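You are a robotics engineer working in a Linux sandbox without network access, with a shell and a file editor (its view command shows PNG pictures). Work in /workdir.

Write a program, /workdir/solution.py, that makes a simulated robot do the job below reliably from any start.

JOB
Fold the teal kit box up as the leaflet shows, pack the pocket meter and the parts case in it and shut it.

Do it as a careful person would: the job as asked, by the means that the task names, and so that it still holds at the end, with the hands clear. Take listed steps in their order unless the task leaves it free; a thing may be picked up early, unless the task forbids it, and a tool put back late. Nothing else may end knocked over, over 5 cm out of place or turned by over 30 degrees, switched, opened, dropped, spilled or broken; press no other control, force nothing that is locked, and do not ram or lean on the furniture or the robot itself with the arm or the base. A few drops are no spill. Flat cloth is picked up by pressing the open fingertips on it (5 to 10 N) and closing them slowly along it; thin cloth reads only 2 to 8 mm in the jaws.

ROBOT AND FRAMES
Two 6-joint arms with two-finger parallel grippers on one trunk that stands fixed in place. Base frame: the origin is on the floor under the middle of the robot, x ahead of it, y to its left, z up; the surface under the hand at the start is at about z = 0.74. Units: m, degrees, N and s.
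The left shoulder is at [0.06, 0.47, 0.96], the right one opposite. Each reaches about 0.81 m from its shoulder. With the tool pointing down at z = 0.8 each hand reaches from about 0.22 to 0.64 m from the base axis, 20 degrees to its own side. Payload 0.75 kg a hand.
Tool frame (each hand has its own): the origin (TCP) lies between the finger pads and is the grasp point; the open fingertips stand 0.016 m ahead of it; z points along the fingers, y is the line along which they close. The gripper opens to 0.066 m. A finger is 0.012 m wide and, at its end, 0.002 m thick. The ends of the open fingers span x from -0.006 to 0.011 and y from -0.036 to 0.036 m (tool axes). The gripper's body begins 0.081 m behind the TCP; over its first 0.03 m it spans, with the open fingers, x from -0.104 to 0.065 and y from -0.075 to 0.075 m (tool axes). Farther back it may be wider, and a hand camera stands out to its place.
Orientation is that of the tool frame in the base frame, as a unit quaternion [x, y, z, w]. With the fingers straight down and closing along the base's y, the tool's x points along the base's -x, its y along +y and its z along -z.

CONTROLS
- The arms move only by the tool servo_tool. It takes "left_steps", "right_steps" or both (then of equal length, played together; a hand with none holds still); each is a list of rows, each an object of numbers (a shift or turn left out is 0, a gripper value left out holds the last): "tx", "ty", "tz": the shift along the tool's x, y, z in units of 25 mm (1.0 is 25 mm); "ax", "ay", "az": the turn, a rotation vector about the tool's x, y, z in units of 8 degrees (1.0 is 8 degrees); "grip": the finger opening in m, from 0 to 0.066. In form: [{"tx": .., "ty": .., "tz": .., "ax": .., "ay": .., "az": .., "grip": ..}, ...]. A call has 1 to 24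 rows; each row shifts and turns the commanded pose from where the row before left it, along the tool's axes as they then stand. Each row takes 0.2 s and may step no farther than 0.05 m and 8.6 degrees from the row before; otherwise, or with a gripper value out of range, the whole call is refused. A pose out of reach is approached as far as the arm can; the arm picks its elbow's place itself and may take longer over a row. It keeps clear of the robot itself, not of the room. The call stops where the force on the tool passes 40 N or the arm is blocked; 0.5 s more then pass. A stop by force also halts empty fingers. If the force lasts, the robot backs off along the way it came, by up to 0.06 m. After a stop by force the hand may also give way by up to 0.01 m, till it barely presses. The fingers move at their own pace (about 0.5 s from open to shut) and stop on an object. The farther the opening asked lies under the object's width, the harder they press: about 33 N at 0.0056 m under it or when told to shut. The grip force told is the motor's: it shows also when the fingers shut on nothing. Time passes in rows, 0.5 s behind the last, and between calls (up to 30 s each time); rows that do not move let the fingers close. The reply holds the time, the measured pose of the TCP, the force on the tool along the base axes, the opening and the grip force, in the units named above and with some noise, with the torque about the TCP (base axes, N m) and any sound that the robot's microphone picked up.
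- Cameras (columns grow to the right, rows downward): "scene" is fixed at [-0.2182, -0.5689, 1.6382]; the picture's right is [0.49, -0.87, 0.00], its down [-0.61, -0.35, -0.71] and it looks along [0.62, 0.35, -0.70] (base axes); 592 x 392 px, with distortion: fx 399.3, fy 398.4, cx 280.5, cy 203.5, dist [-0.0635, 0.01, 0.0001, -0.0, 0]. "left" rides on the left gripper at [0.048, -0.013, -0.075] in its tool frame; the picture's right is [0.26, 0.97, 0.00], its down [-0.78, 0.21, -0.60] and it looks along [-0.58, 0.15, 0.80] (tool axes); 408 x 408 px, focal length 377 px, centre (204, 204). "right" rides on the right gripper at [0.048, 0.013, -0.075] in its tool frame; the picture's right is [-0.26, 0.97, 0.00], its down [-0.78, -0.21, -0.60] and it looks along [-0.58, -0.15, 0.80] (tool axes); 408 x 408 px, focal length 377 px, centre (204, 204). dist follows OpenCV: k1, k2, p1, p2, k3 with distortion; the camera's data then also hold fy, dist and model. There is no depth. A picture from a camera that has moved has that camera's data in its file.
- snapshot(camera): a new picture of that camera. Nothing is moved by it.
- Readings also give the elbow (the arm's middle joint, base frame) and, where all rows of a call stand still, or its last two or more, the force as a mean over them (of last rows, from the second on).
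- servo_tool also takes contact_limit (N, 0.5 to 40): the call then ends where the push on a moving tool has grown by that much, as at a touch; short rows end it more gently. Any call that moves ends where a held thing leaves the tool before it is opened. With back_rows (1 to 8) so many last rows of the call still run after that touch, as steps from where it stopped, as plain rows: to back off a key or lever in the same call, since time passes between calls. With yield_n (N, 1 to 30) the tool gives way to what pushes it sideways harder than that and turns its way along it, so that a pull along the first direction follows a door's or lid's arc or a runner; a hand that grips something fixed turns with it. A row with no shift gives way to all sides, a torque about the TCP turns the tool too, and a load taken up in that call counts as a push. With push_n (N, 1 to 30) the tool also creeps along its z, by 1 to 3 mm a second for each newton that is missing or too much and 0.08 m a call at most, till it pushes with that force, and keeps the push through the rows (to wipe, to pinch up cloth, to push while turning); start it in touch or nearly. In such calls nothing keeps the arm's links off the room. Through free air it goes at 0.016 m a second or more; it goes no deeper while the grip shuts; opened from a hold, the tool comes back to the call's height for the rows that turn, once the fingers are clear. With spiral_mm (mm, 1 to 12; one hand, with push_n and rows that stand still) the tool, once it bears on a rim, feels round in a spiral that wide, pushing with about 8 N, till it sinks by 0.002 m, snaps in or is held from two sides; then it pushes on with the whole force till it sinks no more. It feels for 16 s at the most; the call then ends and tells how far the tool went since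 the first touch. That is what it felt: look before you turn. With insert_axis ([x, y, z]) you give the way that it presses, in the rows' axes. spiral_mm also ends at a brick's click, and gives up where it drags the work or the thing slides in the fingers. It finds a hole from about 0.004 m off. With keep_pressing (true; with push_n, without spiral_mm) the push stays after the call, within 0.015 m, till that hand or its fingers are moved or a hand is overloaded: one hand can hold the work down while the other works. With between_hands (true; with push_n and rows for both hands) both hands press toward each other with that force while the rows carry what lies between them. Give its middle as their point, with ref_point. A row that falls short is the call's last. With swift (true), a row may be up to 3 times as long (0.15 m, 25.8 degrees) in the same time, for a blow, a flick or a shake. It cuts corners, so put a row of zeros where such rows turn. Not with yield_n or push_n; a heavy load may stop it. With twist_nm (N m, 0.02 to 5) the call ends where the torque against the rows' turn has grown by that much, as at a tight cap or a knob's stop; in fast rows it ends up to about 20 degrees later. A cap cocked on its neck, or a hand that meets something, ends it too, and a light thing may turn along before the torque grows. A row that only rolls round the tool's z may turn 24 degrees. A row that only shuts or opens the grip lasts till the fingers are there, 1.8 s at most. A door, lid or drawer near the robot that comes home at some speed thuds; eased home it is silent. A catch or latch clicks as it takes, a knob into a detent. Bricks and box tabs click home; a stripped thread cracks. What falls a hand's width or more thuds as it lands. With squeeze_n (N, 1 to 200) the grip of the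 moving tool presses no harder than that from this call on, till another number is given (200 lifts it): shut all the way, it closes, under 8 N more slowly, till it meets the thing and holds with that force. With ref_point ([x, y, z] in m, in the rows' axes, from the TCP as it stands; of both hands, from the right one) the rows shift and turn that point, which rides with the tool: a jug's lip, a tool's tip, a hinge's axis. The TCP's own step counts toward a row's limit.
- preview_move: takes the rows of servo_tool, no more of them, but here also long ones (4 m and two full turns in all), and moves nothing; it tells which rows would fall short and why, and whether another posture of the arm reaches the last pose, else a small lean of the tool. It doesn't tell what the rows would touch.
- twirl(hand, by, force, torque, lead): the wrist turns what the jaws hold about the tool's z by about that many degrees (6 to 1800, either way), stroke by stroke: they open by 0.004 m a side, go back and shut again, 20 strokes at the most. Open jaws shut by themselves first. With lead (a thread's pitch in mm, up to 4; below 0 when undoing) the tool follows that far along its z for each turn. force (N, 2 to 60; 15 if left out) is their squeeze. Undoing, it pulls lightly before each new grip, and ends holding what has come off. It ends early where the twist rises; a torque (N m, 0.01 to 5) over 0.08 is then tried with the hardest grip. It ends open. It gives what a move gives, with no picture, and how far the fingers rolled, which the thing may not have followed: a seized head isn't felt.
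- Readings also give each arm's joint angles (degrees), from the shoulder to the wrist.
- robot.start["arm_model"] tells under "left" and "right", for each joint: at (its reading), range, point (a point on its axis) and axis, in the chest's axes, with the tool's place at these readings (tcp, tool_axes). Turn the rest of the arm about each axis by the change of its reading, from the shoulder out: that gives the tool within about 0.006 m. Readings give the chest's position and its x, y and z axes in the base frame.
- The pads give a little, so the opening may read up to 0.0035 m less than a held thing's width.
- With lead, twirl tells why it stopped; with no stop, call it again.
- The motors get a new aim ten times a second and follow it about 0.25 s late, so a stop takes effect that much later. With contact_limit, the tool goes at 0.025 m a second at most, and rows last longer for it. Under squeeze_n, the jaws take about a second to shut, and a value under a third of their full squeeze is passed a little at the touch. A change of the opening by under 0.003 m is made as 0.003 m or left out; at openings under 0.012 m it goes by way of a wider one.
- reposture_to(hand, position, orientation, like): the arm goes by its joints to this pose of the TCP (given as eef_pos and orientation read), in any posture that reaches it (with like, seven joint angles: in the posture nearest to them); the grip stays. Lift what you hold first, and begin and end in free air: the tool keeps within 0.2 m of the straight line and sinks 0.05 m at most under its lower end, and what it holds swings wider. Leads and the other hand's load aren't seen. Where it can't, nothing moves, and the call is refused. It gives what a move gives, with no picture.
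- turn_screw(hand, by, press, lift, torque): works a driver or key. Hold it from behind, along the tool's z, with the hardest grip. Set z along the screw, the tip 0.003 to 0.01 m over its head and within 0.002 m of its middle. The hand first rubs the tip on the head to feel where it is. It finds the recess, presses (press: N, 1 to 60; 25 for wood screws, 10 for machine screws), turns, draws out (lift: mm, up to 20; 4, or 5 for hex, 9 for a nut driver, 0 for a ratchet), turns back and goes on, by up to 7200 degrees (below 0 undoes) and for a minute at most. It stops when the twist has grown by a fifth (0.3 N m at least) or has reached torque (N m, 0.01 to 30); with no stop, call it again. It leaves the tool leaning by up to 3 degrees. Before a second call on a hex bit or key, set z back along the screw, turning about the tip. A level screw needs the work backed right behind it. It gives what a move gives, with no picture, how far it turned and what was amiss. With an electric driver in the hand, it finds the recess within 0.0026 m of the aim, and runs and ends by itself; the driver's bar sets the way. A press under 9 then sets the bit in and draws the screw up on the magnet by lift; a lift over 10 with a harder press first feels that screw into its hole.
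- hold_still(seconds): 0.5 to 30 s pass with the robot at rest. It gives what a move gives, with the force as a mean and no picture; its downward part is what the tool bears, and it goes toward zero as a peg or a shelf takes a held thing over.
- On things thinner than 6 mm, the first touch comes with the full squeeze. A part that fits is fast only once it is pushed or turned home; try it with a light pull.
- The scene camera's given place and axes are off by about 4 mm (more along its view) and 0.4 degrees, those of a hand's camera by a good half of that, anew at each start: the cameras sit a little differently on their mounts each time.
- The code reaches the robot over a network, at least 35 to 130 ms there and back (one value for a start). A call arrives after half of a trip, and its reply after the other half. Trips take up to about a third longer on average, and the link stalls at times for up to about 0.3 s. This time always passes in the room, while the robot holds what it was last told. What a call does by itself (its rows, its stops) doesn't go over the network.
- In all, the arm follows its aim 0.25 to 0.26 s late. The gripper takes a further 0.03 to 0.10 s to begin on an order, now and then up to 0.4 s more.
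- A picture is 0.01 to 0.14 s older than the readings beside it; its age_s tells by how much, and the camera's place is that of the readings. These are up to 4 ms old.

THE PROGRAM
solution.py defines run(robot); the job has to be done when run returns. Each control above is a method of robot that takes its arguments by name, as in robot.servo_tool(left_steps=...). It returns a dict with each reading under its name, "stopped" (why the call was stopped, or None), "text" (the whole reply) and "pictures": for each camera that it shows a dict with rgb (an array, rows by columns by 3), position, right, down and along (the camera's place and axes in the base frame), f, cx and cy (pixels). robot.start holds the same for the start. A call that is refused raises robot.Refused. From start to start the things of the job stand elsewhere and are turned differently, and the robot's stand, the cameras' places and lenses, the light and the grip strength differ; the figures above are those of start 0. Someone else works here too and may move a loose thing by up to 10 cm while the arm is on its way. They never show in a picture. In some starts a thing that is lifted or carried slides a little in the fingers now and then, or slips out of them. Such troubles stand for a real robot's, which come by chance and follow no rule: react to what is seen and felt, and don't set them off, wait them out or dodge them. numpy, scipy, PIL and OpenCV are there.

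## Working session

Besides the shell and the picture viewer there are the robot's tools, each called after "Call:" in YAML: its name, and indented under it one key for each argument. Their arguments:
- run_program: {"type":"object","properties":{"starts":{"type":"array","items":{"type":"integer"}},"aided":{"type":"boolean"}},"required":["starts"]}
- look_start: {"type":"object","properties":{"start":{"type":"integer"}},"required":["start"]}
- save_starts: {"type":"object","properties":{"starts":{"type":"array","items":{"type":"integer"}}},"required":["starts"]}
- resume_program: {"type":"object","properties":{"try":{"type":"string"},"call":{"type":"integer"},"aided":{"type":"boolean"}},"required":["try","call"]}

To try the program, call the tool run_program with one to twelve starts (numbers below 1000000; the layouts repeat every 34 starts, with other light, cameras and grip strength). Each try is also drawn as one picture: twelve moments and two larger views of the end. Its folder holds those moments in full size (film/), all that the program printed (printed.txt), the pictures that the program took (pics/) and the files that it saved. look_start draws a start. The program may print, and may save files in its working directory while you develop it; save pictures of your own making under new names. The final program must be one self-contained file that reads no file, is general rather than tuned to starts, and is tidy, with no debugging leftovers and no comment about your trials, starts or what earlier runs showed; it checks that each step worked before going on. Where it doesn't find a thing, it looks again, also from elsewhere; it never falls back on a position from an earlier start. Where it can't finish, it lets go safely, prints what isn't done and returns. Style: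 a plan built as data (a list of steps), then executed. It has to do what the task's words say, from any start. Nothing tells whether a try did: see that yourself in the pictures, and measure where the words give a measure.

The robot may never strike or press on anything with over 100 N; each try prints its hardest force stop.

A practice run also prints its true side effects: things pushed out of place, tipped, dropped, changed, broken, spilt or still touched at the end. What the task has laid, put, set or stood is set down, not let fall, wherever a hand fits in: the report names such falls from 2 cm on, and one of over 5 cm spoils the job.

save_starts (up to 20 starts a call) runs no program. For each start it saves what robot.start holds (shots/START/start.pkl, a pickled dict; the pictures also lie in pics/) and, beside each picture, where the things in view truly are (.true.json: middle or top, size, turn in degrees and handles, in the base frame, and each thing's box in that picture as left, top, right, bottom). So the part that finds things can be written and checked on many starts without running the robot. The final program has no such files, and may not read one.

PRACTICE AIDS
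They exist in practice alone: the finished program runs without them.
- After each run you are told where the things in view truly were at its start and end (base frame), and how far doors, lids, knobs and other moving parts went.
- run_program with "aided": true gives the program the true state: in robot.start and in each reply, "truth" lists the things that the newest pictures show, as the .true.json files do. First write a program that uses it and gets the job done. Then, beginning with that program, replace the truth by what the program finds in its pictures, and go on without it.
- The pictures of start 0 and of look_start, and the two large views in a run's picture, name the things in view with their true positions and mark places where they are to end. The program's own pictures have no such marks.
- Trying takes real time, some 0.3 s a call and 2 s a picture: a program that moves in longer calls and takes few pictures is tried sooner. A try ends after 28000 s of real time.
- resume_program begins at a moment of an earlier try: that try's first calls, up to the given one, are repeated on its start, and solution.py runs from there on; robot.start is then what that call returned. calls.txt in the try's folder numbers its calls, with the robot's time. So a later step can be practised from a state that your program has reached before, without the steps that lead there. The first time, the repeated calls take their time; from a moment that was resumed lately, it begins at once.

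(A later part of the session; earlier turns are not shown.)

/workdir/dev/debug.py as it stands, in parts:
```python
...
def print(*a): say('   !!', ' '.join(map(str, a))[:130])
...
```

Call:
run_program:
  starts: [28,81,35,40,79,15,11,34]
  aided: true

```text
start 28: the program ran to its end; ended at 864 s after 400 calls; force stops 0; side effects: none; picture: runs/081_start28/film.png
truly, at the start (base frame, m): teal kit box middle [0.451, 0.035, 0.741], turned 153.0 degrees; pocket meter middle [0.473, 0.393, 0.748], turned -63.0 degrees; teal kit box inside top [0.45, 0.033, 0.743], turned 153.0 degrees; parts case middle [0.456, -0.332, 0.748], turned -71.0 degrees; teal kit box back wall middle [0.4, -0.064, 0.741], turned to -0.0 degrees (shut 90.0, open 0.0); teal kit box lid middle [0.352, -0.159, 0.741], turned to 0.0 degrees (shut 90.0, open 0.0); teal kit box right lid wing middle [0.26, -0.116, 0.741], turned to 0.0 degrees (shut 90.0, open 0.0); teal kit box right back ear middle [0.301, -0.013, 0.741], turned to 0.0 degrees (shut 90.0, open 0.0); teal kit box right side middle [0.352, 0.085, 0.741], turned to 0.0 degrees (shut 90.0, open 0.0); teal kit box left lid wing middle [0.44, -0.208, 0.741], turned to 0.0 degrees (shut 90.0, open 0.0); teal kit box right front ear middle [0.403, 0.185, 0.741], turned to -0.0 degrees (shut 90.0, open 0.0); teal kit box lid flap middle [0.305, -0.249, 0.741], turned to 0.0 degrees (shut 90.0, open 0.0); teal kit box left back ear middle [0.499, -0.114, 0.741], turned to 0.0 degrees (shut 90.0, open 0.0); teal kit box front wall middle [0.501, 0.134, 0.741], turned to -0.0 degrees (shut 90.0, open 0.0); teal kit box left side middle [0.55, -0.016, 0.741], turned to 0.0 degrees (shut 90.0, open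 0.0); teal kit box wall top middle [0.514, 0.159, 0.741], turned to -0.0 degrees (shut 90.0, open 0.0)
truly, at the end (base frame, m): teal kit box middle [0.37, 0.016, 0.742], turned 178.0 degrees; pocket meter middle [0.519, 0.401, 0.748], turned -180.0 degrees; teal kit box inside top [0.37, 0.014, 0.743], turned 178.0 degrees; parts case middle [0.495, -0.363, 0.748], turned 0.0 degrees; teal kit box lid flap middle [0.36, -0.303, 0.742], turned to 0.2 degrees (shut 90.0, open 0.0); teal kit box lid middle [0.363, -0.201, 0.741], turned to 0.0 degrees (shut 90.0, open 0.0); teal kit box right lid wing middle [0.262, -0.201, 0.742], turned to 0.1 degrees (shut 90.0, open 0.0); teal kit box inner wall middle [0.375, 0.182, 0.743], turned to 1.0 degrees (shut 90.0, open 0.0); teal kit box wall top middle [0.374, 0.155, 0.742], turned to 0.9 degrees (shut 90.0, open 0.0); teal kit box left lid wing middle [0.464, -0.208, 0.742], turned to 0.1 degrees (shut 90.0, open 0.0); orange pulley middle [0.401, 0.525, 0.762], turned 180.0 degrees; teal kit box front wall middle [0.374, 0.127, 0.742], turned to 0.1 degrees (shut 90.0, open 0.0); pulley rest middle [0.4, 0.525, 0.745], turned -90.0 degrees; teal kit box right front ear middle [0.263, 0.132, 0.742], turned to 0.3 degrees (shut 90.0, open 0.0); teal kit box back wall middle [0.366, -0.095, 0.742], turned to -0.0 degrees (shut 90.0, open 0.0); teal kit box right back ear middle [0.256, -0.091, 0.742], turned to 0.5 degrees (shut 90.0, open 0.0)
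truly, parts that move: teal kit box back wall turns from 90 (shut) to 0 (open) degrees: -0 at the start, -0.1 to 0.2 on the way, -0 at the end; teal kit box lid turns from 90 (shut) to 0 (open) degrees: 0 at the start, -0.2 to 0.1 on the way, 0 at the end; teal kit box right lid wing turns from 90 (shut) to 0 (open) degrees: 0 at the start, 0 to 0.1 on the way, 0.1 at the end; teal kit box right back ear turns from 90 (shut) to 0 (open) degrees: 0 at the start, 0 to 0.5 on the way, 0.5 at the end; teal kit box right side turns from 90 (shut) to 0 (open) degrees: 0 at the start, 0 to 9.3 on the way, 0.3 at the end; teal kit box left lid wing turns from 90 (shut) to 0 (open) degrees: 0 at the start, 0 to 0.2 on the way, 0.1 at the end; teal kit box right front ear turns from 90 (shut) to 0 (open) degrees: -0 at the start, -0 to 0.4 on the way, 0.3 at the end; teal kit box lid flap turns from 90 (shut) to 0 (open) degrees: 0 at the start, 0 to 0.2 on the way, 0.2 at the end

start 81: the program ran to its end; ended at 737 s after 340 calls; force stops 0; side effects: none; picture: runs/081_start81/film.png
truly, at the start (base frame, m): teal kit box middle [0.476, 0.069, 0.741], turned 176.0 degrees; pocket meter middle [0.58, 0.393, 0.748], turned -68.0 degrees; teal kit box inside top [0.476, 0.067, 0.743], turned 176.0 degrees; parts case middle [0.472, -0.355, 0.748], turned -158.0 degrees; teal kit box right front ear middle [0.374, 0.189, 0.741], turned to -0.0 degrees (shut 90.0, open 0.0); teal kit box inner wall middle [0.489, 0.235, 0.741], turned to 0.0 degrees (shut 90.0, open 0.0); teal kit box wall top middle [0.487, 0.207, 0.741], turned to -0.0 degrees (shut 90.0, open 0.0); teal kit box front wall middle [0.485, 0.18, 0.741], turned to -0.0 degrees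 (shut 90.0, open 0.0); teal kit box right side middle [0.365, 0.077, 0.741], turned to 0.0 degrees (shut 90.0, open 0.0); teal kit box right back ear middle [0.357, -0.033, 0.741], turned to 0.0 degrees (shut 90.0, open 0.0); teal kit box right lid wing middle [0.358, -0.143, 0.741], turned to 0.0 degrees (shut 90.0, open 0.0); teal kit box left front ear middle [0.595, 0.172, 0.741], turned to -0.0 degrees (shut 90.0, open 0.0); orange pulley middle [0.401, 0.525, 0.762], turned 180.0 degrees; pulley rest middle [0.4, 0.525, 0.745], turned -90.0 degrees; teal kit box back wall middle [0.467, -0.042, 0.741], turned to -0.0 degrees (shut 90.0, open 0.0); teal kit box lid middle [0.459, -0.148, 0.741], turned to 0.0 degrees (shut 90.0, open 0.0)
truly, at the end (base frame, m): teal kit box middle [0.375, 0.026, 0.741], turned 179.0 degrees; pocket meter middle [0.58, 0.393, 0.748], turned -68.0 degrees; teal kit box inside top [0.375, 0.025, 0.743], turned 179.0 degrees; parts case middle [0.499, -0.355, 0.748], turned 0.0 degrees; teal kit box lid flap middle [0.369, -0.292, 0.742], turned to 0.2 degrees (shut 90.0, open 0.0); teal kit box lid middle [0.371, -0.191, 0.742], turned to -0.1 degrees (shut 90.0, open 0.0); teal kit box right lid wing middle [0.27, -0.192, 0.742], turned to 0.1 degrees (shut 90.0, open 0.0); teal kit box inner wall middle [0.378, 0.193, 0.742], turned to 0.8 degrees (shut 90.0, open 0.0); teal kit box wall top middle [0.378, 0.165, 0.742], turned to 0.7 degrees (shut 90.0, open 0.0); orange pulley middle [0.401, 0.525, 0.762], turned 180.0 degrees; teal kit box left lid wing middle [0.472, -0.196, 0.742], turned to 0.1 degrees (shut 90.0, open 0.0); pulley rest middle [0.4, 0.525, 0.745], turned -90.0 degrees; teal kit box front wall middle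 [0.377, 0.138, 0.742], turned to 0.2 degrees (shut 90.0, open 0.0); teal kit box right front ear middle [0.266, 0.141, 0.742], turned to 0.2 degrees (shut 90.0, open 0.0); teal kit box back wall middle [0.373, -0.085, 0.742], turned to 0.1 degrees (shut 90.0, open 0.0); teal kit box left front ear middle [0.488, 0.137, 0.745], turned to 0.2 degrees (shut 90.0, open 0.0)
truly, parts that move: teal kit box right front ear turns from 90 (shut) to 0 (open) degrees: -0 at the start, -0 to 0.3 on the way, 0.2 at the end; teal kit box inner wall turns from 90 (shut) to 0 (open) degrees: 0 at the start, 0 to 4.8 on the way, 0.8 at the end; teal kit box wall top turns from 90 (shut) to 0 (open) degrees: -0 at the start, -0.2 to 5.2 on the way, 0.7 at the end; teal kit box front wall turns from 90 (shut) to 0 (open) degrees: -0 at the start, -0.1 to 5.2 on the way, 0.2 at the end; teal kit box right side turns from 90 (shut) to 0 (open) degrees: 0 at the start, 0 to 8.9 on the way, 0.4 at the end; teal kit box right back ear turns from 90 (shut) to 0 (open) degrees: 0 at the start, 0 to 0.1 on the way, 0.1 at the end; teal kit box right lid wing turns from 90 (shut) to 0 (open) degrees: 0 at the start, 0 to 0.2 on the way, 0.1 at the end; teal kit box left front ear turns from 90 (shut) to 0 (open) degrees: -0 at the start, -0 to 0.3 on the way, 0.2 at the end

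start 35: the program ran to its end; ended at 973 s after 442 calls; force stops 1, the hardest at 40 N; side effects: none; picture: runs/081_start35/film.png
truly, at the start (base frame, m): teal kit box middle [0.402, -0.082, 0.742], turned -161.0 degrees; pocket meter middle [0.477, 0.291, 0.748], turned -125.0 degrees; teal kit box inside top [0.403, -0.084, 0.743], turned -161.0 degrees; parts case middle [0.403, -0.377, 0.751], turned -113.0 degrees; teal kit box wall top middle [0.357, 0.049, 0.741], turned to 0.0 degrees (shut 90.0, open 0.0); teal kit box inner wall middle [0.348, 0.075, 0.741], turned to 0.0 degrees (shut 90.0, open 0.0); teal kit box front wall middle [0.366, 0.023, 0.742], turned to 0.0 degrees (shut 90.0, open 0.0); teal kit box right front ear middle [0.261, -0.012, 0.741], turned to 0.0 degrees (shut 90.0, open 0.0); teal kit box left front ear middle [0.471, 0.06, 0.742], turned to -0.0 degrees (shut 90.0, open 0.0); teal kit box right side middle [0.297, -0.118, 0.741], turned to 0.0 degrees (shut 90.0, open 0.0); teal kit box right back ear middle [0.334, -0.223, 0.741], turned to 0.0 degrees (shut 90.0, open 0.0); teal kit box back wall middle [0.439, -0.187, 0.741], turned to -0.0 degrees (shut 90.0, open 0.0); teal kit box left side middle [0.507, -0.046, 0.742], turned to -0.0 degrees (shut 90.0, open 0.0); teal kit box right lid wing middle [0.379, -0.324, 0.741], turned to -0.0 degrees (shut 90.0, open 0.0); teal kit box lid middle [0.473, -0.287, 0.741], turned to 0.0 degrees (shut 90.0, open 0.0); teal kit box left back ear middle [0.543, -0.151, 0.742], turned to 0.0 degrees (shut 90.0, open 0.0)
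truly, at the end (base frame, m): teal kit box middle [0.37, 0.018, 0.741], turned 178.0 degrees; pocket meter middle [0.52, 0.385, 0.748], turned 180.0 degrees; teal kit box inside top [0.37, 0.016, 0.743], turned 178.0 degrees; parts case middle [0.493, -0.513, 0.748], turned 0.0 degrees; teal kit box lid flap middle [0.361, -0.301, 0.742], turned to 0.2 degrees (shut 90.0, open 0.0); teal kit box lid middle [0.364, -0.199, 0.742], turned to -0.0 degrees (shut 90.0, open 0.0); teal kit box inner wall middle [0.375, 0.184, 0.742], turned to 0.7 degrees (shut 90.0, open 0.0); teal kit box wall top middle [0.374, 0.157, 0.742], turned to 0.6 degrees (shut 90.0, open 0.0); teal kit box left lid wing middle [0.464, -0.205, 0.742], turned to 0.1 degrees (shut 90.0, open 0.0); teal kit box right front ear middle [0.262, 0.134, 0.742], turned to 0.3 degrees (shut 90.0, open 0.0); teal kit box front wall middle [0.373, 0.129, 0.742], turned to 0.0 degrees (shut 90.0, open 0.0); teal kit box back wall middle [0.367, -0.093, 0.742], turned to 0.0 degrees (shut 90.0, open 0.0); teal kit box left front ear middle [0.484, 0.127, 0.742], turned to 0.4 degrees (shut 90.0, open 0.0); teal kit box left back ear middle [0.478, -0.096, 0.742], turned to 0.3 degrees (shut 90.0, open 0.0); teal kit box right side middle [0.259, 0.021, 0.742], turned to 0.4 degrees (shut 90.0, open 0.0); teal kit box left side middle [0.481, 0.015, 0.742], turned to 0.1 degrees (shut 90.0, open 0.0)
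truly, parts that move: teal kit box wall top turns from 90 (shut) to 0 (open) degrees: 0 at the start, -0.2 to 5.7 on the way, 0.6 at the end; teal kit box inner wall turns from 90 (shut) to 0 (open) degrees: 0 at the start, 0 to 5.2 on the way, 0.7 at the end; teal kit box front wall turns from 90 (shut) to 0 (open) degrees: 0 at the start, -0.1 to 6.1 on the way, 0 at the end; teal kit box right front ear turns from 90 (shut) to 0 (open) degrees: 0 at the start, 0 to 0.4 on the way, 0.3 at the end; teal kit box left front ear turns from 90 (shut) to 0 (open) degrees: -0 at the start, -0 to 0.5 on the way, 0.4 at the end; teal kit box right side turns from 90 (shut) to 0 (open) degrees: 0 at the start, 0 to 9.5 on the way, 0.4 at the end; teal kit box right back ear turns from 90 (shut) to 0 (open) degrees: 0 at the start, 0 to 0.3 on the way, 0.3 at the end; teal kit box back wall turns from 90 (shut) to 0 (open) degrees: -0 at the start, -0.1 to 0.1 on the way, 0 at the end

start 40: the program ran to its end; ended at 865 s after 419 calls; force stops 1, the hardest at 40 N; side effects: none; picture: runs/081_start40/film.png
truly, at the start (base frame, m): teal kit box middle [0.382, -0.028, 0.741], turned -169.0 degrees; pocket meter middle [0.553, 0.288, 0.748], turned -118.0 degrees; teal kit box inside top [0.382, -0.03, 0.743], turned -169.0 degrees; parts case middle [0.375, -0.41, 0.75], turned -45.0 degrees; teal kit box front wall middle [0.361, 0.081, 0.741], turned to 0.0 degrees (shut 90.0, open 0.0); teal kit box wall top middle [0.356, 0.108, 0.741], turned to 0.0 degrees (shut 90.0, open 0.0); teal kit box lid middle [0.422, -0.242, 0.742], turned to 0.0 degrees (shut 90.0, open 0.0); teal kit box inner wall middle [0.351, 0.135, 0.741], turned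 to 0.0 degrees (shut 90.0, open 0.0); teal kit box right lid wing middle [0.323, -0.264, 0.742], turned to 0.0 degrees (shut 90.0, open 0.0); teal kit box back wall middle [0.402, -0.138, 0.741], turned to -0.0 degrees (shut 90.0, open 0.0); teal kit box right back ear middle [0.293, -0.158, 0.741], turned to 0.0 degrees (shut 90.0, open 0.0); teal kit box right front ear middle [0.252, 0.061, 0.742], turned to 0.0 degrees (shut 90.0, open 0.0); teal kit box left front ear middle [0.47, 0.103, 0.741], turned to -0.0 degrees (shut 90.0, open 0.0); teal kit box right side middle [0.272, -0.049, 0.741], turned to 0.0 degrees (shut 90.0, open 0.0); teal kit box lid flap middle [0.441, -0.342, 0.741], turned to -0.0 degrees (shut 90.0, open 0.0); teal kit box left lid wing middle [0.522, -0.226, 0.742], turned to -0.0 degrees (shut 90.0, open 0.0)
truly, at the end (base frame, m): teal kit box middle [0.374, 0.019, 0.741], turned 179.0 degrees; pocket meter middle [0.525, 0.374, 0.748], turned -180.0 degrees; teal kit box inside top [0.374, 0.017, 0.743], turned 179.0 degrees; parts case middle [0.545, -0.42, 0.748], turned -90.0 degrees; teal kit box lid flap middle [0.366, -0.3, 0.742], turned to 0.2 degrees (shut 90.0, open 0.0); teal kit box lid middle [0.369, -0.198, 0.741], turned to -0.0 degrees (shut 90.0, open 0.0); teal kit box right lid wing middle [0.267, -0.199, 0.742], turned to 0.1 degrees (shut 90.0, open 0.0); teal kit box inner wall middle [0.378, 0.185, 0.742], turned to 1.0 degrees (shut 90.0, open 0.0); teal kit box wall top middle [0.377, 0.158, 0.742], turned to 0.9 degrees (shut 90.0, open 0.0); teal kit box left lid wing middle [0.469, -0.204, 0.742], turned to 0.2 degrees (shut 90.0, open 0.0); teal kit box front wall middle [0.376, 0.13, 0.742], turned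 to 0.1 degrees (shut 90.0, open 0.0); teal kit box right front ear middle [0.265, 0.134, 0.742], turned to 0.2 degrees (shut 90.0, open 0.0); blue thumb nut middle [0.35, 0.56, 0.747], turned -90.0 degrees; teal kit box back wall middle [0.371, -0.092, 0.741], turned to -0.0 degrees (shut 90.0, open 0.0); white bearing cap middle [0.439, 0.567, 0.762], turned -90.0 degrees; teal kit box right back ear middle [0.26, -0.089, 0.742], turned to 0.2 degrees (shut 90.0, open 0.0)
truly, parts that move: teal kit box front wall turns from 90 (shut) to 0 (open) degrees: 0 at the start, 0 to 5.2 on the way, 0.1 at the end; teal kit box wall top turns from 90 (shut) to 0 (open) degrees: 0 at the start, -0.2 to 4.8 on the way, 0.9 at the end; teal kit box lid turns from 90 (shut) to 0 (open) degrees: 0 at the start, -0.2 to 0.1 on the way, -0 at the end; teal kit box inner wall turns from 90 (shut) to 0 (open) degrees: 0 at the start, 0 to 4.2 on the way, 1 at the end; teal kit box right lid wing turns from 90 (shut) to 0 (open) degrees: 0 at the start, 0 to 0.2 on the way, 0.1 at the end; teal kit box back wall turns from 90 (shut) to 0 (open) degrees: -0 at the start, -0.1 to 0.1 on the way, -0 at the end; teal kit box right back ear turns from 90 (shut) to 0 (open) degrees: 0 at the start, 0 to 0.2 on the way, 0.2 at the end; teal kit box right front ear turns from 90 (shut) to 0 (open) degrees: 0 at the start, 0 to 0.3 on the way, 0.2 at the end

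start 79: the program ran to its end; ended at 952 s after 425 calls; force stops 1, the hardest at 40 N; side effects: none; picture: runs/081_start79/film.png
truly, at the start (base frame, m): teal kit box middle [0.493, -0.027, 0.741], turned 176.0 degrees; pocket meter middle [0.468, 0.384, 0.748], turned 124.0 degrees; teal kit box inside top [0.493, -0.028, 0.743], turned 176.0 degrees; parts case middle [0.47, -0.376, 0.751], turned 154.0 degrees; teal kit box right lid wing middle [0.377, -0.24, 0.742], turned to 0.0 degrees (shut 90.0, open 0.0); teal kit box right back ear middle [0.374, -0.129, 0.741], turned to 0.0 degrees (shut 90.0, open 0.0); teal kit box lid middle [0.478, -0.243, 0.742], turned to 0.0 degrees (shut 90.0, open 0.0); teal kit box back wall middle [0.485, -0.138, 0.741], turned to -0.0 degrees (shut 90.0, open 0.0); teal kit box lid flap middle [0.471, -0.345, 0.741], turned to -0.0 degrees (shut 90.0, open 0.0); teal kit box right side middle [0.382, -0.019, 0.741], turned to -0.0 degrees (shut 90.0, open 0.0); teal kit box right front ear middle [0.39, 0.093, 0.741], turned to 0.0 degrees (shut 90.0, open 0.0); teal kit box left lid wing middle [0.578, -0.253, 0.742], turned to 0.0 degrees (shut 90.0, open 0.0); teal kit box left back ear middle [0.596, -0.145, 0.741], turned to 0.0 degrees (shut 90.0, open 0.0); teal kit box front wall middle [0.5, 0.084, 0.741], turned to 0.0 degrees (shut 90.0, open 0.0); teal kit box wall top middle [0.502, 0.112, 0.741], turned to 0.0 degrees (shut 90.0, open 0.0); teal kit box inner wall middle [0.504, 0.14, 0.741], turned to 0.0 degrees (shut 90.0, open 0.0)
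truly, at the end (base frame, m): teal kit box middle [0.373, 0.02, 0.741], turned 180.0 degrees; pocket meter middle [0.519, 0.377, 0.748], turned 0.0 degrees; teal kit box inside top [0.373, 0.018, 0.743], turned 180.0 degrees; parts case middle [0.526, -0.447, 0.748], turned 2.0 degrees; teal kit box lid flap middle [0.37, -0.299, 0.742], turned to 0.2 degrees (shut 90.0, open 0.0); teal kit box lid middle [0.371, -0.197, 0.742], turned to -0.0 degrees (shut 90.0, open 0.0); teal kit box right lid wing middle [0.27, -0.2, 0.742], turned to 0.2 degrees (shut 90.0, open 0.0); teal kit box inner wall middle [0.374, 0.187, 0.742], turned to 0.7 degrees (shut 90.0, open 0.0); teal kit box wall top middle [0.374, 0.159, 0.742], turned to 0.6 degrees (shut 90.0, open 0.0); orange pulley middle [0.401, 0.525, 0.762], turned 180.0 degrees; teal kit box left lid wing middle [0.472, -0.201, 0.742], turned to 0.2 degrees (shut 90.0, open 0.0); pulley rest middle [0.4, 0.525, 0.745], turned -90.0 degrees; teal kit box front wall middle [0.373, 0.131, 0.742], turned to 0.0 degrees (shut 90.0, open 0.0); teal kit box right front ear middle [0.262, 0.134, 0.742], turned to 0.3 degrees (shut 90.0, open 0.0); teal kit box back wall middle [0.372, -0.091, 0.742], turned to 0.0 degrees (shut 90.0, open 0.0); teal kit box left front ear middle [0.484, 0.132, 0.743], turned to 0.2 degrees (shut 90.0, open 0.0)
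truly, parts that move: teal kit box right lid wing turns from 90 (shut) to 0 (open) degrees: 0 at the start, 0 to 0.3 on the way, 0.2 at the end; teal kit box right back ear turns from 90 (shut) to 0 (open) degrees: 0 at the start, 0 to 0.4 on the way, 0.3 at the end; teal kit box lid turns from 90 (shut) to 0 (open) degrees: 0 at the start, -0.2 to 0.1 on the way, -0 at the end; teal kit box back wall turns from 90 (shut) to 0 (open) degrees: -0 at the start, -0.1 to 0.2 on the way, 0 at the end; teal kit box lid flap turns from 90 (shut) to 0 (open) degrees: -0 at the start, -0.2 to 0.3 on the way, 0.2 at the end; teal kit box right side turns from 90 (shut) to 0 (open) degrees: -0 at the start, -0 to 8.9 on the way, 0.4 at the end; teal kit box right front ear turns from 90 (shut) to 0 (open) degrees: 0 at the start, 0 to 0.4 on the way, 0.3 at the end; teal kit box left lid wing turns from 90 (shut) to 0 (open) degrees: 0 at the start, 0 to 0.2 on the way, 0.2 at the end

start 15: the program ran to its end; ended at 826 s after 376 calls; force stops 0; side effects: none; picture: runs/081_start15/film.png
truly, at the start (base frame, m): teal kit box middle [0.398, 0.018, 0.741], turned 156.0 degrees; pocket meter middle [0.366, 0.356, 0.748], turned 156.0 degrees; teal kit box inside top [0.398, 0.017, 0.743], turned 156.0 degrees; parts case middle [0.478, -0.325, 0.748], turned -111.0 degrees; teal kit box back wall middle [0.353, -0.083, 0.741], turned to -0.0 degrees (shut 90.0, open 0.0); teal kit box lid middle [0.309, -0.18, 0.741], turned to -0.0 degrees (shut 90.0, open 0.0); teal kit box left back ear middle [0.454, -0.128, 0.741], turned to 0.0 degrees (shut 90.0, open 0.0); teal kit box right front ear middle [0.343, 0.166, 0.741], turned to -0.0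 degrees (shut 90.0, open 0.0); teal kit box right lid wing middle [0.216, -0.142, 0.741], turned to 0.0 degrees (shut 90.0, open 0.0); teal kit box left lid wing middle [0.4, -0.224, 0.741], turned to 0.0 degrees (shut 90.0, open 0.0); teal kit box wall top middle [0.455, 0.145, 0.741], turned to -0.0 degrees (shut 90.0, open 0.0); teal kit box inner wall middle [0.467, 0.17, 0.741], turned to -0.0 degrees (shut 90.0, open 0.0); teal kit box front wall middle [0.444, 0.12, 0.741], turned to -0.0 degrees (shut 90.0, open 0.0); teal kit box left side middle [0.5, -0.028, 0.741], turned to 0.0 degrees (shut 90.0, open 0.0); teal kit box lid flap middle [0.268, -0.273, 0.741], turned to 0.0 degrees (shut 90.0, open 0.0); teal kit box left front ear middle [0.546, 0.075, 0.741], turned to -0.0 degrees (shut 90.0, open 0.0)
truly, at the end (base frame, m): teal kit box middle [0.383, 0.024, 0.741], turned 179.0 degrees; pocket meter middle [0.522, 0.378, 0.748], turned 0.0 degrees; teal kit box inside top [0.382, 0.023, 0.743], turned 179.0 degrees; parts case middle [0.507, -0.359, 0.748], turned 0.0 degrees; teal kit box lid flap middle [0.377, -0.294, 0.742], turned to 0.2 degrees (shut 90.0, open 0.0); teal kit box lid middle [0.379, -0.193, 0.742], turned to -0.1 degrees (shut 90.0, open 0.0); teal kit box right lid wing middle [0.278, -0.194, 0.742], turned to 0.1 degrees (shut 90.0, open 0.0); teal kit box inner wall middle [0.385, 0.191, 0.742], turned to 0.9 degrees (shut 90.0, open 0.0); teal kit box wall top middle [0.385, 0.164, 0.742], turned to 0.8 degrees (shut 90.0, open 0.0); orange pulley middle [0.401, 0.525, 0.762], turned 180.0 degrees; teal kit box left lid wing middle [0.48, -0.198, 0.742], turned to 0.1 degrees (shut 90.0, open 0.0); teal kit box right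 front ear middle [0.273, 0.139, 0.742], turned to 0.0 degrees (shut 90.0, open 0.0); pulley rest middle [0.4, 0.525, 0.745], turned -90.0 degrees; teal kit box front wall middle [0.384, 0.136, 0.742], turned to 0.1 degrees (shut 90.0, open 0.0); teal kit box back wall middle [0.381, -0.087, 0.742], turned to 0.0 degrees (shut 90.0, open 0.0); teal kit box right back ear middle [0.27, -0.085, 0.742], turned to 0.1 degrees (shut 90.0, open 0.0)
truly, parts that move: teal kit box back wall turns from 90 (shut) to 0 (open) degrees: -0 at the start, -0.1 to 0.2 on the way, 0 at the end; teal kit box lid turns from 90 (shut) to 0 (open) degrees: -0 at the start, -0.2 to 0.1 on the way, -0.1 at the end; teal kit box left back ear turns from 90 (shut) to 0 (open) degrees: 0 at the start, 0 to 0.1 on the way, 0 at the end; teal kit box right front ear turns from 90 (shut) to 0 (open) degrees: -0 at the start, -0 to -0 on the way, 0 at the end; teal kit box right lid wing turns from 90 (shut) to 0 (open) degrees: 0 at the start, 0 to 0.2 on the way, 0.1 at the end; teal kit box left lid wing turns from 90 (shut) to 0 (open) degrees: 0 at the start, 0 to 0.1 on the way, 0.1 at the end; teal kit box wall top turns from 90 (shut) to 0 (open) degrees: -0 at the start, -0.3 to 5.4 on the way, 0.8 at the end; teal kit box inner wall turns from 90 (shut) to 0 (open) degrees: -0 at the start, -0 to 5 on the way, 0.9 at the end

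start 11: the program ran to its end; ended at 902 s after 402 calls; force stops 0; side effects: none; picture: runs/081_start11/film.png
truly, at the start (base frame, m): teal kit box middle [0.493, -0.027, 0.741], turned 176.0 degrees; pocket meter middle [0.468, 0.383, 0.748], turned 124.0 degrees; teal kit box inside top [0.493, -0.028, 0.743], turned 176.0 degrees; parts case middle [0.47, -0.376, 0.751], turned 154.0 degrees; teal kit box right back ear middle [0.374, -0.13, 0.741], turned to 0.0 degrees (shut 90.0, open 0.0); teal kit box right lid wing middle [0.377, -0.24, 0.742], turned to 0.0 degrees (shut 90.0, open 0.0); teal kit box back wall middle [0.485, -0.138, 0.741], turned to -0.0 degrees (shut 90.0, open 0.0); teal kit box lid middle [0.478, -0.244, 0.742], turned to 0.0 degrees (shut 90.0, open 0.0); teal kit box right side middle [0.382, -0.019, 0.741], turned to -0.0 degrees (shut 90.0, open 0.0); teal kit box lid flap middle [0.471, -0.345, 0.741], turned to -0.0 degrees (shut 90.0, open 0.0); teal kit box right front ear middle [0.39, 0.093, 0.741], turned to 0.0 degrees (shut 90.0, open 0.0); teal kit box left lid wing middle [0.578, -0.254, 0.742], turned to 0.0 degrees (shut 90.0, open 0.0); teal kit box left back ear middle [0.596, -0.145, 0.741], turned to 0.0 degrees (shut 90.0, open 0.0); teal kit box inner wall middle [0.504, 0.139, 0.741], turned to 0.0 degrees (shut 90.0, open 0.0); teal kit box wall top middle [0.502, 0.112, 0.741], turned to 0.0 degrees (shut 90.0, open 0.0); teal kit box left side middle [0.604, -0.034, 0.741], turned to -0.0 degrees (shut 90.0, open 0.0)
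truly, at the end (base frame, m): teal kit box middle [0.373, 0.022, 0.741], turned -180.0 degrees; pocket meter middle [0.498, 0.422, 0.748], turned 0.0 degrees; teal kit box inside top [0.373, 0.021, 0.743], turned -180.0 degrees; parts case middle [0.523, -0.451, 0.748], turned 0.0 degrees; teal kit box lid flap middle [0.373, -0.296, 0.742], turned to 0.2 degrees (shut 90.0, open 0.0); teal kit box lid middle [0.373, -0.195, 0.742], turned to -0.0 degrees (shut 90.0, open 0.0); teal kit box right lid wing middle [0.272, -0.198, 0.742], turned to 0.3 degrees (shut 90.0, open 0.0); teal kit box inner wall middle [0.372, 0.189, 0.743], turned to 0.9 degrees (shut 90.0, open 0.0); teal kit box wall top middle [0.373, 0.162, 0.742], turned to 0.8 degrees (shut 90.0, open 0.0); orange pulley middle [0.401, 0.525, 0.762], turned 180.0 degrees; teal kit box left lid wing middle [0.474, -0.198, 0.742], turned to 0.1 degrees (shut 90.0, open 0.0); teal kit box front wall middle [0.373, 0.134, 0.742], turned to 0.2 degrees (shut 90.0, open 0.0); pulley rest middle [0.4, 0.525, 0.745], turned -90.0 degrees; teal kit box right front ear middle [0.262, 0.135, 0.742], turned to 0.3 degrees (shut 90.0, open 0.0); teal kit box back wall middle [0.373, -0.089, 0.742], turned to 0.0 degrees (shut 90.0, open 0.0); teal kit box left front ear middle [0.484, 0.135, 0.742], turned to 0.3 degrees (shut 90.0, open 0.0)
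truly, parts that move: teal kit box right back ear turns from 90 (shut) to 0 (open) degrees: 0 at the start, 0 to 0.1 on the way, 0.1 at the end; teal kit box right lid wing turns from 90 (shut) to 0 (open) degrees: 0 at the start, 0 to 0.5 on the way, 0.3 at the end; teal kit box back wall turns from 90 (shut) to 0 (open) degrees: -0 at the start, -0 to 0.2 on the way, 0 at the end; teal kit box lid turns from 90 (shut) to 0 (open) degrees: 0 at the start, -0.2 to 0 on the way, -0 at the end; teal kit box right side turns from 90 (shut) to 0 (open) degrees: -0 at the start, -0 to 9.6 on the way, 0.4 at the end; teal kit box lid flap turns from 90 (shut) to 0 (open) degrees: -0 at the start, -0.1 to 0.3 on the way, 0.2 at the end; teal kit box right front ear turns from 90 (shut) to 0 (open) degrees: 0 at the start, 0 to 0.4 on the way, 0.3 at the end; teal kit box left lid wing turns from 90 (shut) to 0 (open) degrees: 0 at the start, 0 to 0.2 on the way, 0.1 at the end

start 34: the program ran to its end; ended at 764 s after 344 calls; force stops 0; side effects: none; picture: runs/081_start34/film.png
truly, at the start (base frame, m): teal kit box middle [0.414, -0.004, 0.742], turned 169.0 degrees; pocket meter middle [0.435, 0.295, 0.748], turned 27.0 degrees; teal kit box inside top [0.413, -0.005, 0.743], turned 169.0 degrees; parts case middle [0.573, -0.283, 0.748], turned -154.0 degrees; teal kit box inner wall middle [0.445, 0.16, 0.742], turned to 0.0 degrees (shut 90.0, open 0.0); teal kit box wall top middle [0.44, 0.133, 0.742], turned to 0.0 degrees (shut 90.0, open 0.0); teal kit box front wall middle [0.434, 0.106, 0.742], turned to 0.0 degrees (shut 90.0, open 0.0); teal kit box right front ear middle [0.326, 0.128, 0.742], turned to 0.0 degrees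 (shut 90.0, open 0.0); teal kit box right back ear middle [0.284, -0.092, 0.742], turned to -0.0 degrees (shut 90.0, open 0.0); teal kit box back wall middle [0.393, -0.113, 0.742], turned to -0.1 degrees (shut 90.0, open 0.0); teal kit box left front ear middle [0.544, 0.086, 0.742], turned to 0.0 degrees (shut 90.0, open 0.0); teal kit box right lid wing middle [0.273, -0.201, 0.741], turned to 0.0 degrees (shut 90.0, open 0.0); teal kit box lid middle [0.373, -0.217, 0.741], turned to 0.1 degrees (shut 90.0, open 0.0); teal kit box right side middle [0.304, 0.017, 0.742], turned to -0.0 degrees (shut 90.0, open 0.0); teal kit box left back ear middle [0.502, -0.133, 0.742], turned to -0.0 degrees (shut 90.0, open 0.0); teal kit box left lid wing middle [0.471, -0.239, 0.741], turned to 0.0 degrees (shut 90.0, open 0.0)
truly, at the end (base frame, m): teal kit box middle [0.375, 0.019, 0.741], turned 180.0 degrees; pocket meter middle [0.518, 0.375, 0.748], turned 0.0 degrees; teal kit box inside top [0.375, 0.017, 0.743], turned 180.0 degrees; parts case middle [0.573, -0.283, 0.748], turned -154.0 degrees; teal kit box lid flap middle [0.373, -0.3, 0.742], turned to 0.2 degrees (shut 90.0, open 0.0); teal kit box lid middle [0.374, -0.199, 0.741], turned to -0.0 degrees (shut 90.0, open 0.0); teal kit box right lid wing middle [0.273, -0.201, 0.742], turned to 0.2 degrees (shut 90.0, open 0.0); teal kit box inner wall middle [0.376, 0.185, 0.743], turned to 0.9 degrees (shut 90.0, open 0.0); teal kit box wall top middle [0.376, 0.158, 0.742], turned to 0.8 degrees (shut 90.0, open 0.0); teal kit box left lid wing middle [0.475, -0.202, 0.742], turned to 0.2 degrees (shut 90.0, open 0.0); teal kit box front wall middle [0.376, 0.13, 0.742], turned to 0.3 degrees (shut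 90.0, open 0.0); teal kit box right front ear middle [0.265, 0.132, 0.742], turned to 0.3 degrees (shut 90.0, open 0.0); white bearing cap middle [0.389, 0.567, 0.762], turned -90.0 degrees; blue thumb nut middle [0.3, 0.56, 0.747], turned -90.0 degrees; teal kit box back wall middle [0.374, -0.093, 0.741], turned to 0.0 degrees (shut 90.0, open 0.0); white bearing post middle [0.461, 0.567, 0.773], turned -90.0 degrees
truly, parts that move: teal kit box inner wall turns from 90 (shut) to 0 (open) degrees: 0 at the start, 0 to 4.5 on the way, 0.9 at the end; teal kit box wall top turns from 90 (shut) to 0 (open) degrees: 0 at the start, -0.2 to 4.9 on the way, 0.8 at the end; teal kit box front wall turns from 90 (shut) to 0 (open) degrees: 0 at the start, 0 to 4.9 on the way, 0.3 at the end; teal kit box right front ear turns from 90 (shut) to 0 (open) degrees: 0 at the start, 0 to 0.4 on the way, 0.3 at the end; teal kit box right back ear turns from 90 (shut) to 0 (open) degrees: -0 at the start, -0 to 0.1 on the way, 0.1 at the end; teal kit box back wall turns from 90 (shut) to 0 (open) degrees: -0.1 at the start, -0.1 to 0.1 on the way, 0 at the end; teal kit box left front ear turns from 90 (shut) to 0 (open) degrees: 0 at the start, 0 to 0.4 on the way, 0.3 at the end; teal kit box right lid wing turns from 90 (shut) to 0 (open) degrees: 0 at the start, 0 to 0.2 on the way, 0.2 at the end
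```

```bash
cd /workdir; cat > dev/an12.py <<'E'
import glob,sys,collections,numpy as np
R=collections.defaultdict(list)
for f in sorted(glob.glob(f'/workdir/runs/{sys.argv[1]}_start*/out.txt')):
    for l in open(f):
        if l.startswith('TRIAL'):
            w=l.split(); R[(w[1],*w[2:-8])].append([float(x) if x!='None' else np.nan for x in w[-8:]])
for k in sorted(R):
    r=np.array(R[k]); slip=r[:,2]-r[:,3]
    print('%-5s'%k[0],' '.join('%4s'%x for x in k[1:]),'| rise %.1f z %.1f w0 %.1f w %.1f moved %.1f | slip'%(r[:,1].mean(),r[:,2].mean(),r[:,4].mean(),np.nanmean(r[:,5]),r[:,6].mean()),' '.join('%4.1f'%s if h>2 else '   X' for s,h in zip(slip,r[:,3])))
E
python3 dev/an12.py 081; ./s 081 | grep -v '^  acts\|end #\|is folded'
```

```text
far      1  1.5    9 | rise 1.4 z 12.6 w0 51.7 w 51.7 moved 1.5 | slip  1.0 -1.5  1.4  0.6    X  0.9  0.4 -5.3
far      1    5   17 | rise 0.7 z 12.5 w0 51.4 w 51.5 moved 1.5 | slip    X -0.6  1.8  0.8  0.9 -2.6  0.0 -3.2
far      1    5    2 | rise 0.1 z 11.4 w0 51.6 w 51.5 moved 1.1 | slip  0.2 -3.3  0.3  0.1    X -3.5 -1.6 -3.8
far      1    5    9 | rise 0.4 z 11.8 w0 51.7 w 51.5 moved 1.0 | slip  0.5 -3.2  0.5  0.4  0.4    X  0.0 -4.8
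far    1.5  1.5    9 | rise 0.7 z 13.0 w0 51.8 w 52.4 moved 2.4 | slip  1.1 -1.8  0.7  1.3  0.9  1.1  1.4  0.7
far    1.5    5   17 | rise 0.7 z 13.2 w0 51.4 w 51.6 moved 1.7 | slip  3.5  0.8    X    X -0.6 -0.2 -1.4
far    1.5    5    9 | rise 0.5 z 12.2 w0 51.5 w 51.8 moved 1.9 | slip    X -2.2    X  0.8  0.7  0.1  0.8 -4.3
far      2    5    9 | rise 0.6 z 9.9 w0 51.6 w 51.2 moved 4.5 | slip    X  0.1    X  3.9    X  0.6 -1.1
front    1  1.5    9 | rise 0.3 z 13.8 w0 51.7 w 51.2 moved 0.6 | slip -2.3 -1.0 -1.9 -1.9 -0.8 -0.9  0.2 -1.4
front    1    5   17 | rise 0.2 z 13.1 w0 51.2 w 51.0 moved 0.5 | slip -1.9 -1.4 -0.6 -1.8 -1.0 -1.3 -1.5 -1.3
front    1    5    2 | rise 0.1 z 13.7 w0 51.4 w 51.1 moved 0.3 | slip  0.0 -0.2  0.3  0.0  0.1  0.5  0.2 -0.6
front    1    5    9 | rise 0.2 z 13.3 w0 51.4 w 51.1 moved 0.6 | slip -2.1 -1.2 -2.0 -0.1 -0.1 -1.5 -1.9 -1.5
front  1.5  1.5    9 | rise 0.4 z 13.2 w0 51.7 w 51.6 moved 0.2 | slip -2.1 -0.8 -1.0 -2.2 -1.0 -0.7 -1.1 -1.3
front  1.5    5   17 | rise 0.2 z 13.5 w0 51.4 w 51.5 moved 0.6 | slip  0.0 -0.3 -1.3 -1.5  0.3 -0.9 -2.4  0.2
front  1.5    5    9 | rise 0.1 z 12.7 w0 51.5 w 51.5 moved 0.2 | slip -2.4 -0.9 -0.9 -1.1 -1.3 -1.3 -1.3 -1.2
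front    2    5    9 | rise 0.2 z 12.8 w0 51.6 w 51.9 moved 0.8 | slip -1.5 -1.6  0.4 -1.3 -1.1  0.4 -1.6 -1.7
near     1  1.5    9 | rise 0.2 z 6.7 w0 51.6 w 51.6 moved 1.9 | slip  0.5  0.2 -0.3  0.1 -0.7 -0.8  0.0 -0.2
near     1    5   17 | rise -0.1 z 6.3 w0 50.3 w 50.5 moved 0.6 | slip -0.1 -0.2  0.5    X    X    X    X    X
near     1    5    2 | rise 0.2 z 10.6 w0 51.4 w 50.8 moved 2.8 | slip -0.2    X  0.5 -0.3  0.2    X    X    X
near     1    5    9 | rise 0.2 z 9.1 w0 51.3 w 50.9 moved 2.2 | slip    X  0.3  0.4  0.0    X  0.8 -0.1    X
near   1.5  1.5    9 | rise 0.3 z 7.4 w0 51.6 w 51.5 moved 2.5 | slip  0.1 -0.1  0.1  0.7    X    X -0.5  0.4
near   1.5    5   17 | rise -0.1 z 6.6 w0 50.2 w 50.4 moved 1.3 | slip    X    X    X  0.4    X    X    X  0.4
near   1.5    5    9 | rise 0.2 z 10.9 w0 51.3 w 50.9 moved 2.6 | slip -0.5  0.5  0.7  0.4    X    X    X    X
near     2    5    9 | rise 0.2 z 8.2 w0 51.3 w 51.6 moved 4.5 | slip    X -0.1  1.0  0.4 -0.1    X -0.3  1.0
== 081_start11
  [8] >> #139 left hand out of reach, approached as far as the arm can: row 3 (row 3: the arm would meet the robot's body; short by 0.009 m a
  [8] >> #140 left hand out of reach, approached as far as the arm can: row 1 (row 1: the arm would meet the robot's body; short by 0.022 m a
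  [8] >> #141 left hand out of reach, approached as far as the arm can: row 1 (row 1: the arm would meet the robot's body; short by 0.01 m an
  [8] >> #143 left hand out of reach, approached as far as the arm can: row 1 (row 1: the arm would meet the robot's body; short by 0.008 m a
== 081_start15
  [8] >> #126 left hand out of reach, approached as far as the arm can: row 1 (row 1: the arm would meet the robot's body; short by 0.007 m a
  [8] >> #127 left hand out of reach, approached as far as the arm can: row 1 (row 1: the arm would meet the robot's body; short by 0.009 m a
  [8] >> #129 left hand out of reach, approached as far as the arm can: row 1 (row 1: the arm would meet the robot's body; short by 0.004 m a
== 081_start28
  [8] >> #140 left hand out of reach, approached as far as the arm can: row 3 (row 3: the arm would meet the robot's body; short by 0.003 m a
  [8] >> #147 left hand out of reach, approached as far as the arm can: row 5 (row 5: the arm would meet the robot's body; short by 0.004 m a
  [8] >> #160 left hand out of reach, approached as far as the arm can: row 2 (row 2: the arm would meet the robot's body; short by 0.003 m a
  [8] >> #161 left hand out of reach, approached as far as the arm can: row 1 (row 1: the arm would meet the robot's body; short by 0.028 m a
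  [8] >> #162 left hand out of reach, approached as far as the arm can: row 1 (row 1: the arm would meet the robot's body; short by 0.015 m a
  [8] >> #164 left hand out of reach, approached as far as the arm can: row 1 (row 1: the arm would meet the robot's body; short by 0.005 m a
== 081_start34
  [8] >> #100 left hand out of reach, approached as far as the arm can: row 2 (row 2: the arm would meet the robot's body; short by 0.003 m a
  [8] >> #101 left hand out of reach, approached as far as the arm can: row 1 (row 1: the arm would meet the robot's body; short by 0.024 m a
  [8] >> #102 left hand out of reach, approached as far as the arm can: row 1 (row 1: the arm would meet the robot's body; short by 0.011 m a
  [8] >> #104 left hand out of reach, approached as far as the arm can: row 1 (row 1: the arm would meet the robot's body; short by 0.014 m a
== 081_start35
  [3] >> #62 stopped in row 5 (left hand): the held thing left the tool; the commanded pose is now the measured one
  [3] !! put the pocket meter out of the way: the pocket meter is not in the fingers
  [8] >> #149 left hand out of reach, approached as far as the arm can: row 2 (row 2: the arm would meet the robot's body; short by 0.008 m a
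  [8] >> #150 left hand out of reach, approached as far as the arm can: row 1 (row 1: the arm would meet the robot's body; short by 0.032 m a
  [8] >> #151 left hand out of reach, approached as far as the arm can: row 1 (row 1: the arm would meet the robot's body; short by 0.009 m a
  [8] >> #153 left hand out of reach, approached as far as the arm can: row 2 (row 2: the arm would meet the robot's body; short by 0.015 m a
  [8] >> #158 left hand out of reach, approached as far as the arm can: row 2 (row 2: the arm would meet the robot's body; short by 0.009 m a
  [8] >> #159 left hand out of reach, approached as far as the arm can: row 1 (row 1: the arm would meet the robot's body; short by 0.032 m a
  [8] >> #160 left hand out of reach, approached as far as the arm can: row 1 (row 1: the arm would meet the robot's body; short by 0.011 m a
  [8] >> #162 left hand out of reach, approached as far as the arm can: row 2 (row 2: the arm would meet the robot's body; short by 0.014 m a
  [10] >> #254 stopped in row 7 (left hand): the force on the tool passed its limit at 40 N (the readings are from after the stop); the comman
  [10] !! trials far: the move was stopped: stopped in row 7 (left hand): the force on the tool passed its limit at 40 N (the readings are f
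== 081_start40
  [4] >> #78 stopped in row 3 (right hand): the held thing left the tool; the commanded pose is now the measured one
  [4] >> #79 stopped in row 1 (right hand): the held thing left the tool; the commanded pose is now the measured one
  [4] !! put the parts case out of the way: the parts case is not in the fingers
  [4] >> #93 stopped in row 3 (right hand): the held thing left the tool; the commanded pose is now the measured one
  [4] !! put the parts case out of the way: the parts case is not in the fingers
  [8] >> #149 left hand out of reach, approached as far as the arm can: row 2 (row 2: the arm would meet the robot's body; short by 0.012 m a
  [8] >> #150 left hand out of reach, approached as far as the arm can: row 1 (row 1: the arm would meet the robot's body; short by 0.034 m a
  [8] >> #151 left hand out of reach, approached as far as the arm can: row 1 (row 1: the arm would meet the robot's body; short by 0.013 m a
  [8] >> #152 left hand out of reach, approached as far as the arm can: row 1 (row 1: the arm would meet the robot's body; short by 0.013 m a
  [8] >> #153 left hand out of reach, approached as far as the arm can: row 1 (row 1: the arm would meet the robot's body; short by 0.035 m a
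  [8] >> #158 left hand out of reach, approached as far as the arm can: row 2 (row 2: the arm would meet the robot's body; short by 0.012 m a
  [8] >> #159 left hand out of reach, approached as far as the arm can: row 1 (row 1: the arm would meet the robot's body; short by 0.034 m a
  [8] >> #160 left hand out of reach, approached as far as the arm can: row 1 (row 1: the arm would meet the robot's body; short by 0.01 m an
  [8] >> #161 left hand out of reach, approached as far as the arm can: row 1 (row 1: the arm would meet the robot's body; short by 0.015 m a
  [8] >> #162 left hand out of reach, approached as far as the arm can: row 1 (row 1: the arm would meet the robot's body; short by 0.033 m a
  [10] >> #269 stopped in row 4 (right hand): the force on the tool passed its limit at 40 N (the readings are from after the stop); the comma
  [10] !! trials far: the move was stopped: stopped in row 4 (right hand): the force on the tool passed its limit at 40 N (the readings are
== 081_start79
  [8] >> #128 left hand out of reach, approached as far as the arm can: row 2 (row 2: the arm would meet the robot's body; short by 0.004 m a
  [8] >> #129 left hand out of reach, approached as far as the arm can: row 1 (row 1: the arm would meet the robot's body; short by 0.028 m a
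  [8] >> #130 left hand out of reach, approached as far as the arm can: row 1 (row 1: the arm would meet the robot's body; short by 0.01 m an
  [8] >> #132 left hand out of reach, approached as far as the arm can: row 2 (row 2: the arm would meet the robot's body; short by 0.015 m a
  [8] >> #154 left hand out of reach, approached as far as the arm can: row 1 (row 1: the arm would meet the robot's body; short by 0.004 m a
  [8] >> #155 left hand out of reach, approached as far as the arm can: row 1 (row 1: the arm would meet the robot's body; short by 0.01 m an
  [8] >> #157 left hand out of reach, approached as far as the arm can: row 2 (row 2: the arm would meet the robot's body; short by 0.018 m a
  [10] >> #297 stopped in row 1 (left hand): the force on the tool passed its limit at 40 N (the readings are from after the stop); the comman
  [10] !! trials far: the move was stopped: stopped in row 1 (left hand): the force on the tool passed its limit at 40 N (the readings are f
== 081_start81
  [8] >> #109 left hand out of reach, approached as far as the arm can: row 3 (row 3: the arm would meet the robot's body; short by 0.011 m a
  [8] >> #110 left hand out of reach, approached as far as the arm can: row 1 (row 1: the arm would meet the robot's body; short by 0.029 m a
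  [8] >> #111 left hand out of reach, approached as far as the arm can: row 1 (row 1: the arm would meet the robot's body; short by 0.016 m a
  [8] >> #113 left hand out of reach, approached as far as the arm can: row 1 (row 1: the arm would meet the robot's body; short by 0.013 m a
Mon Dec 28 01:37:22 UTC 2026
```

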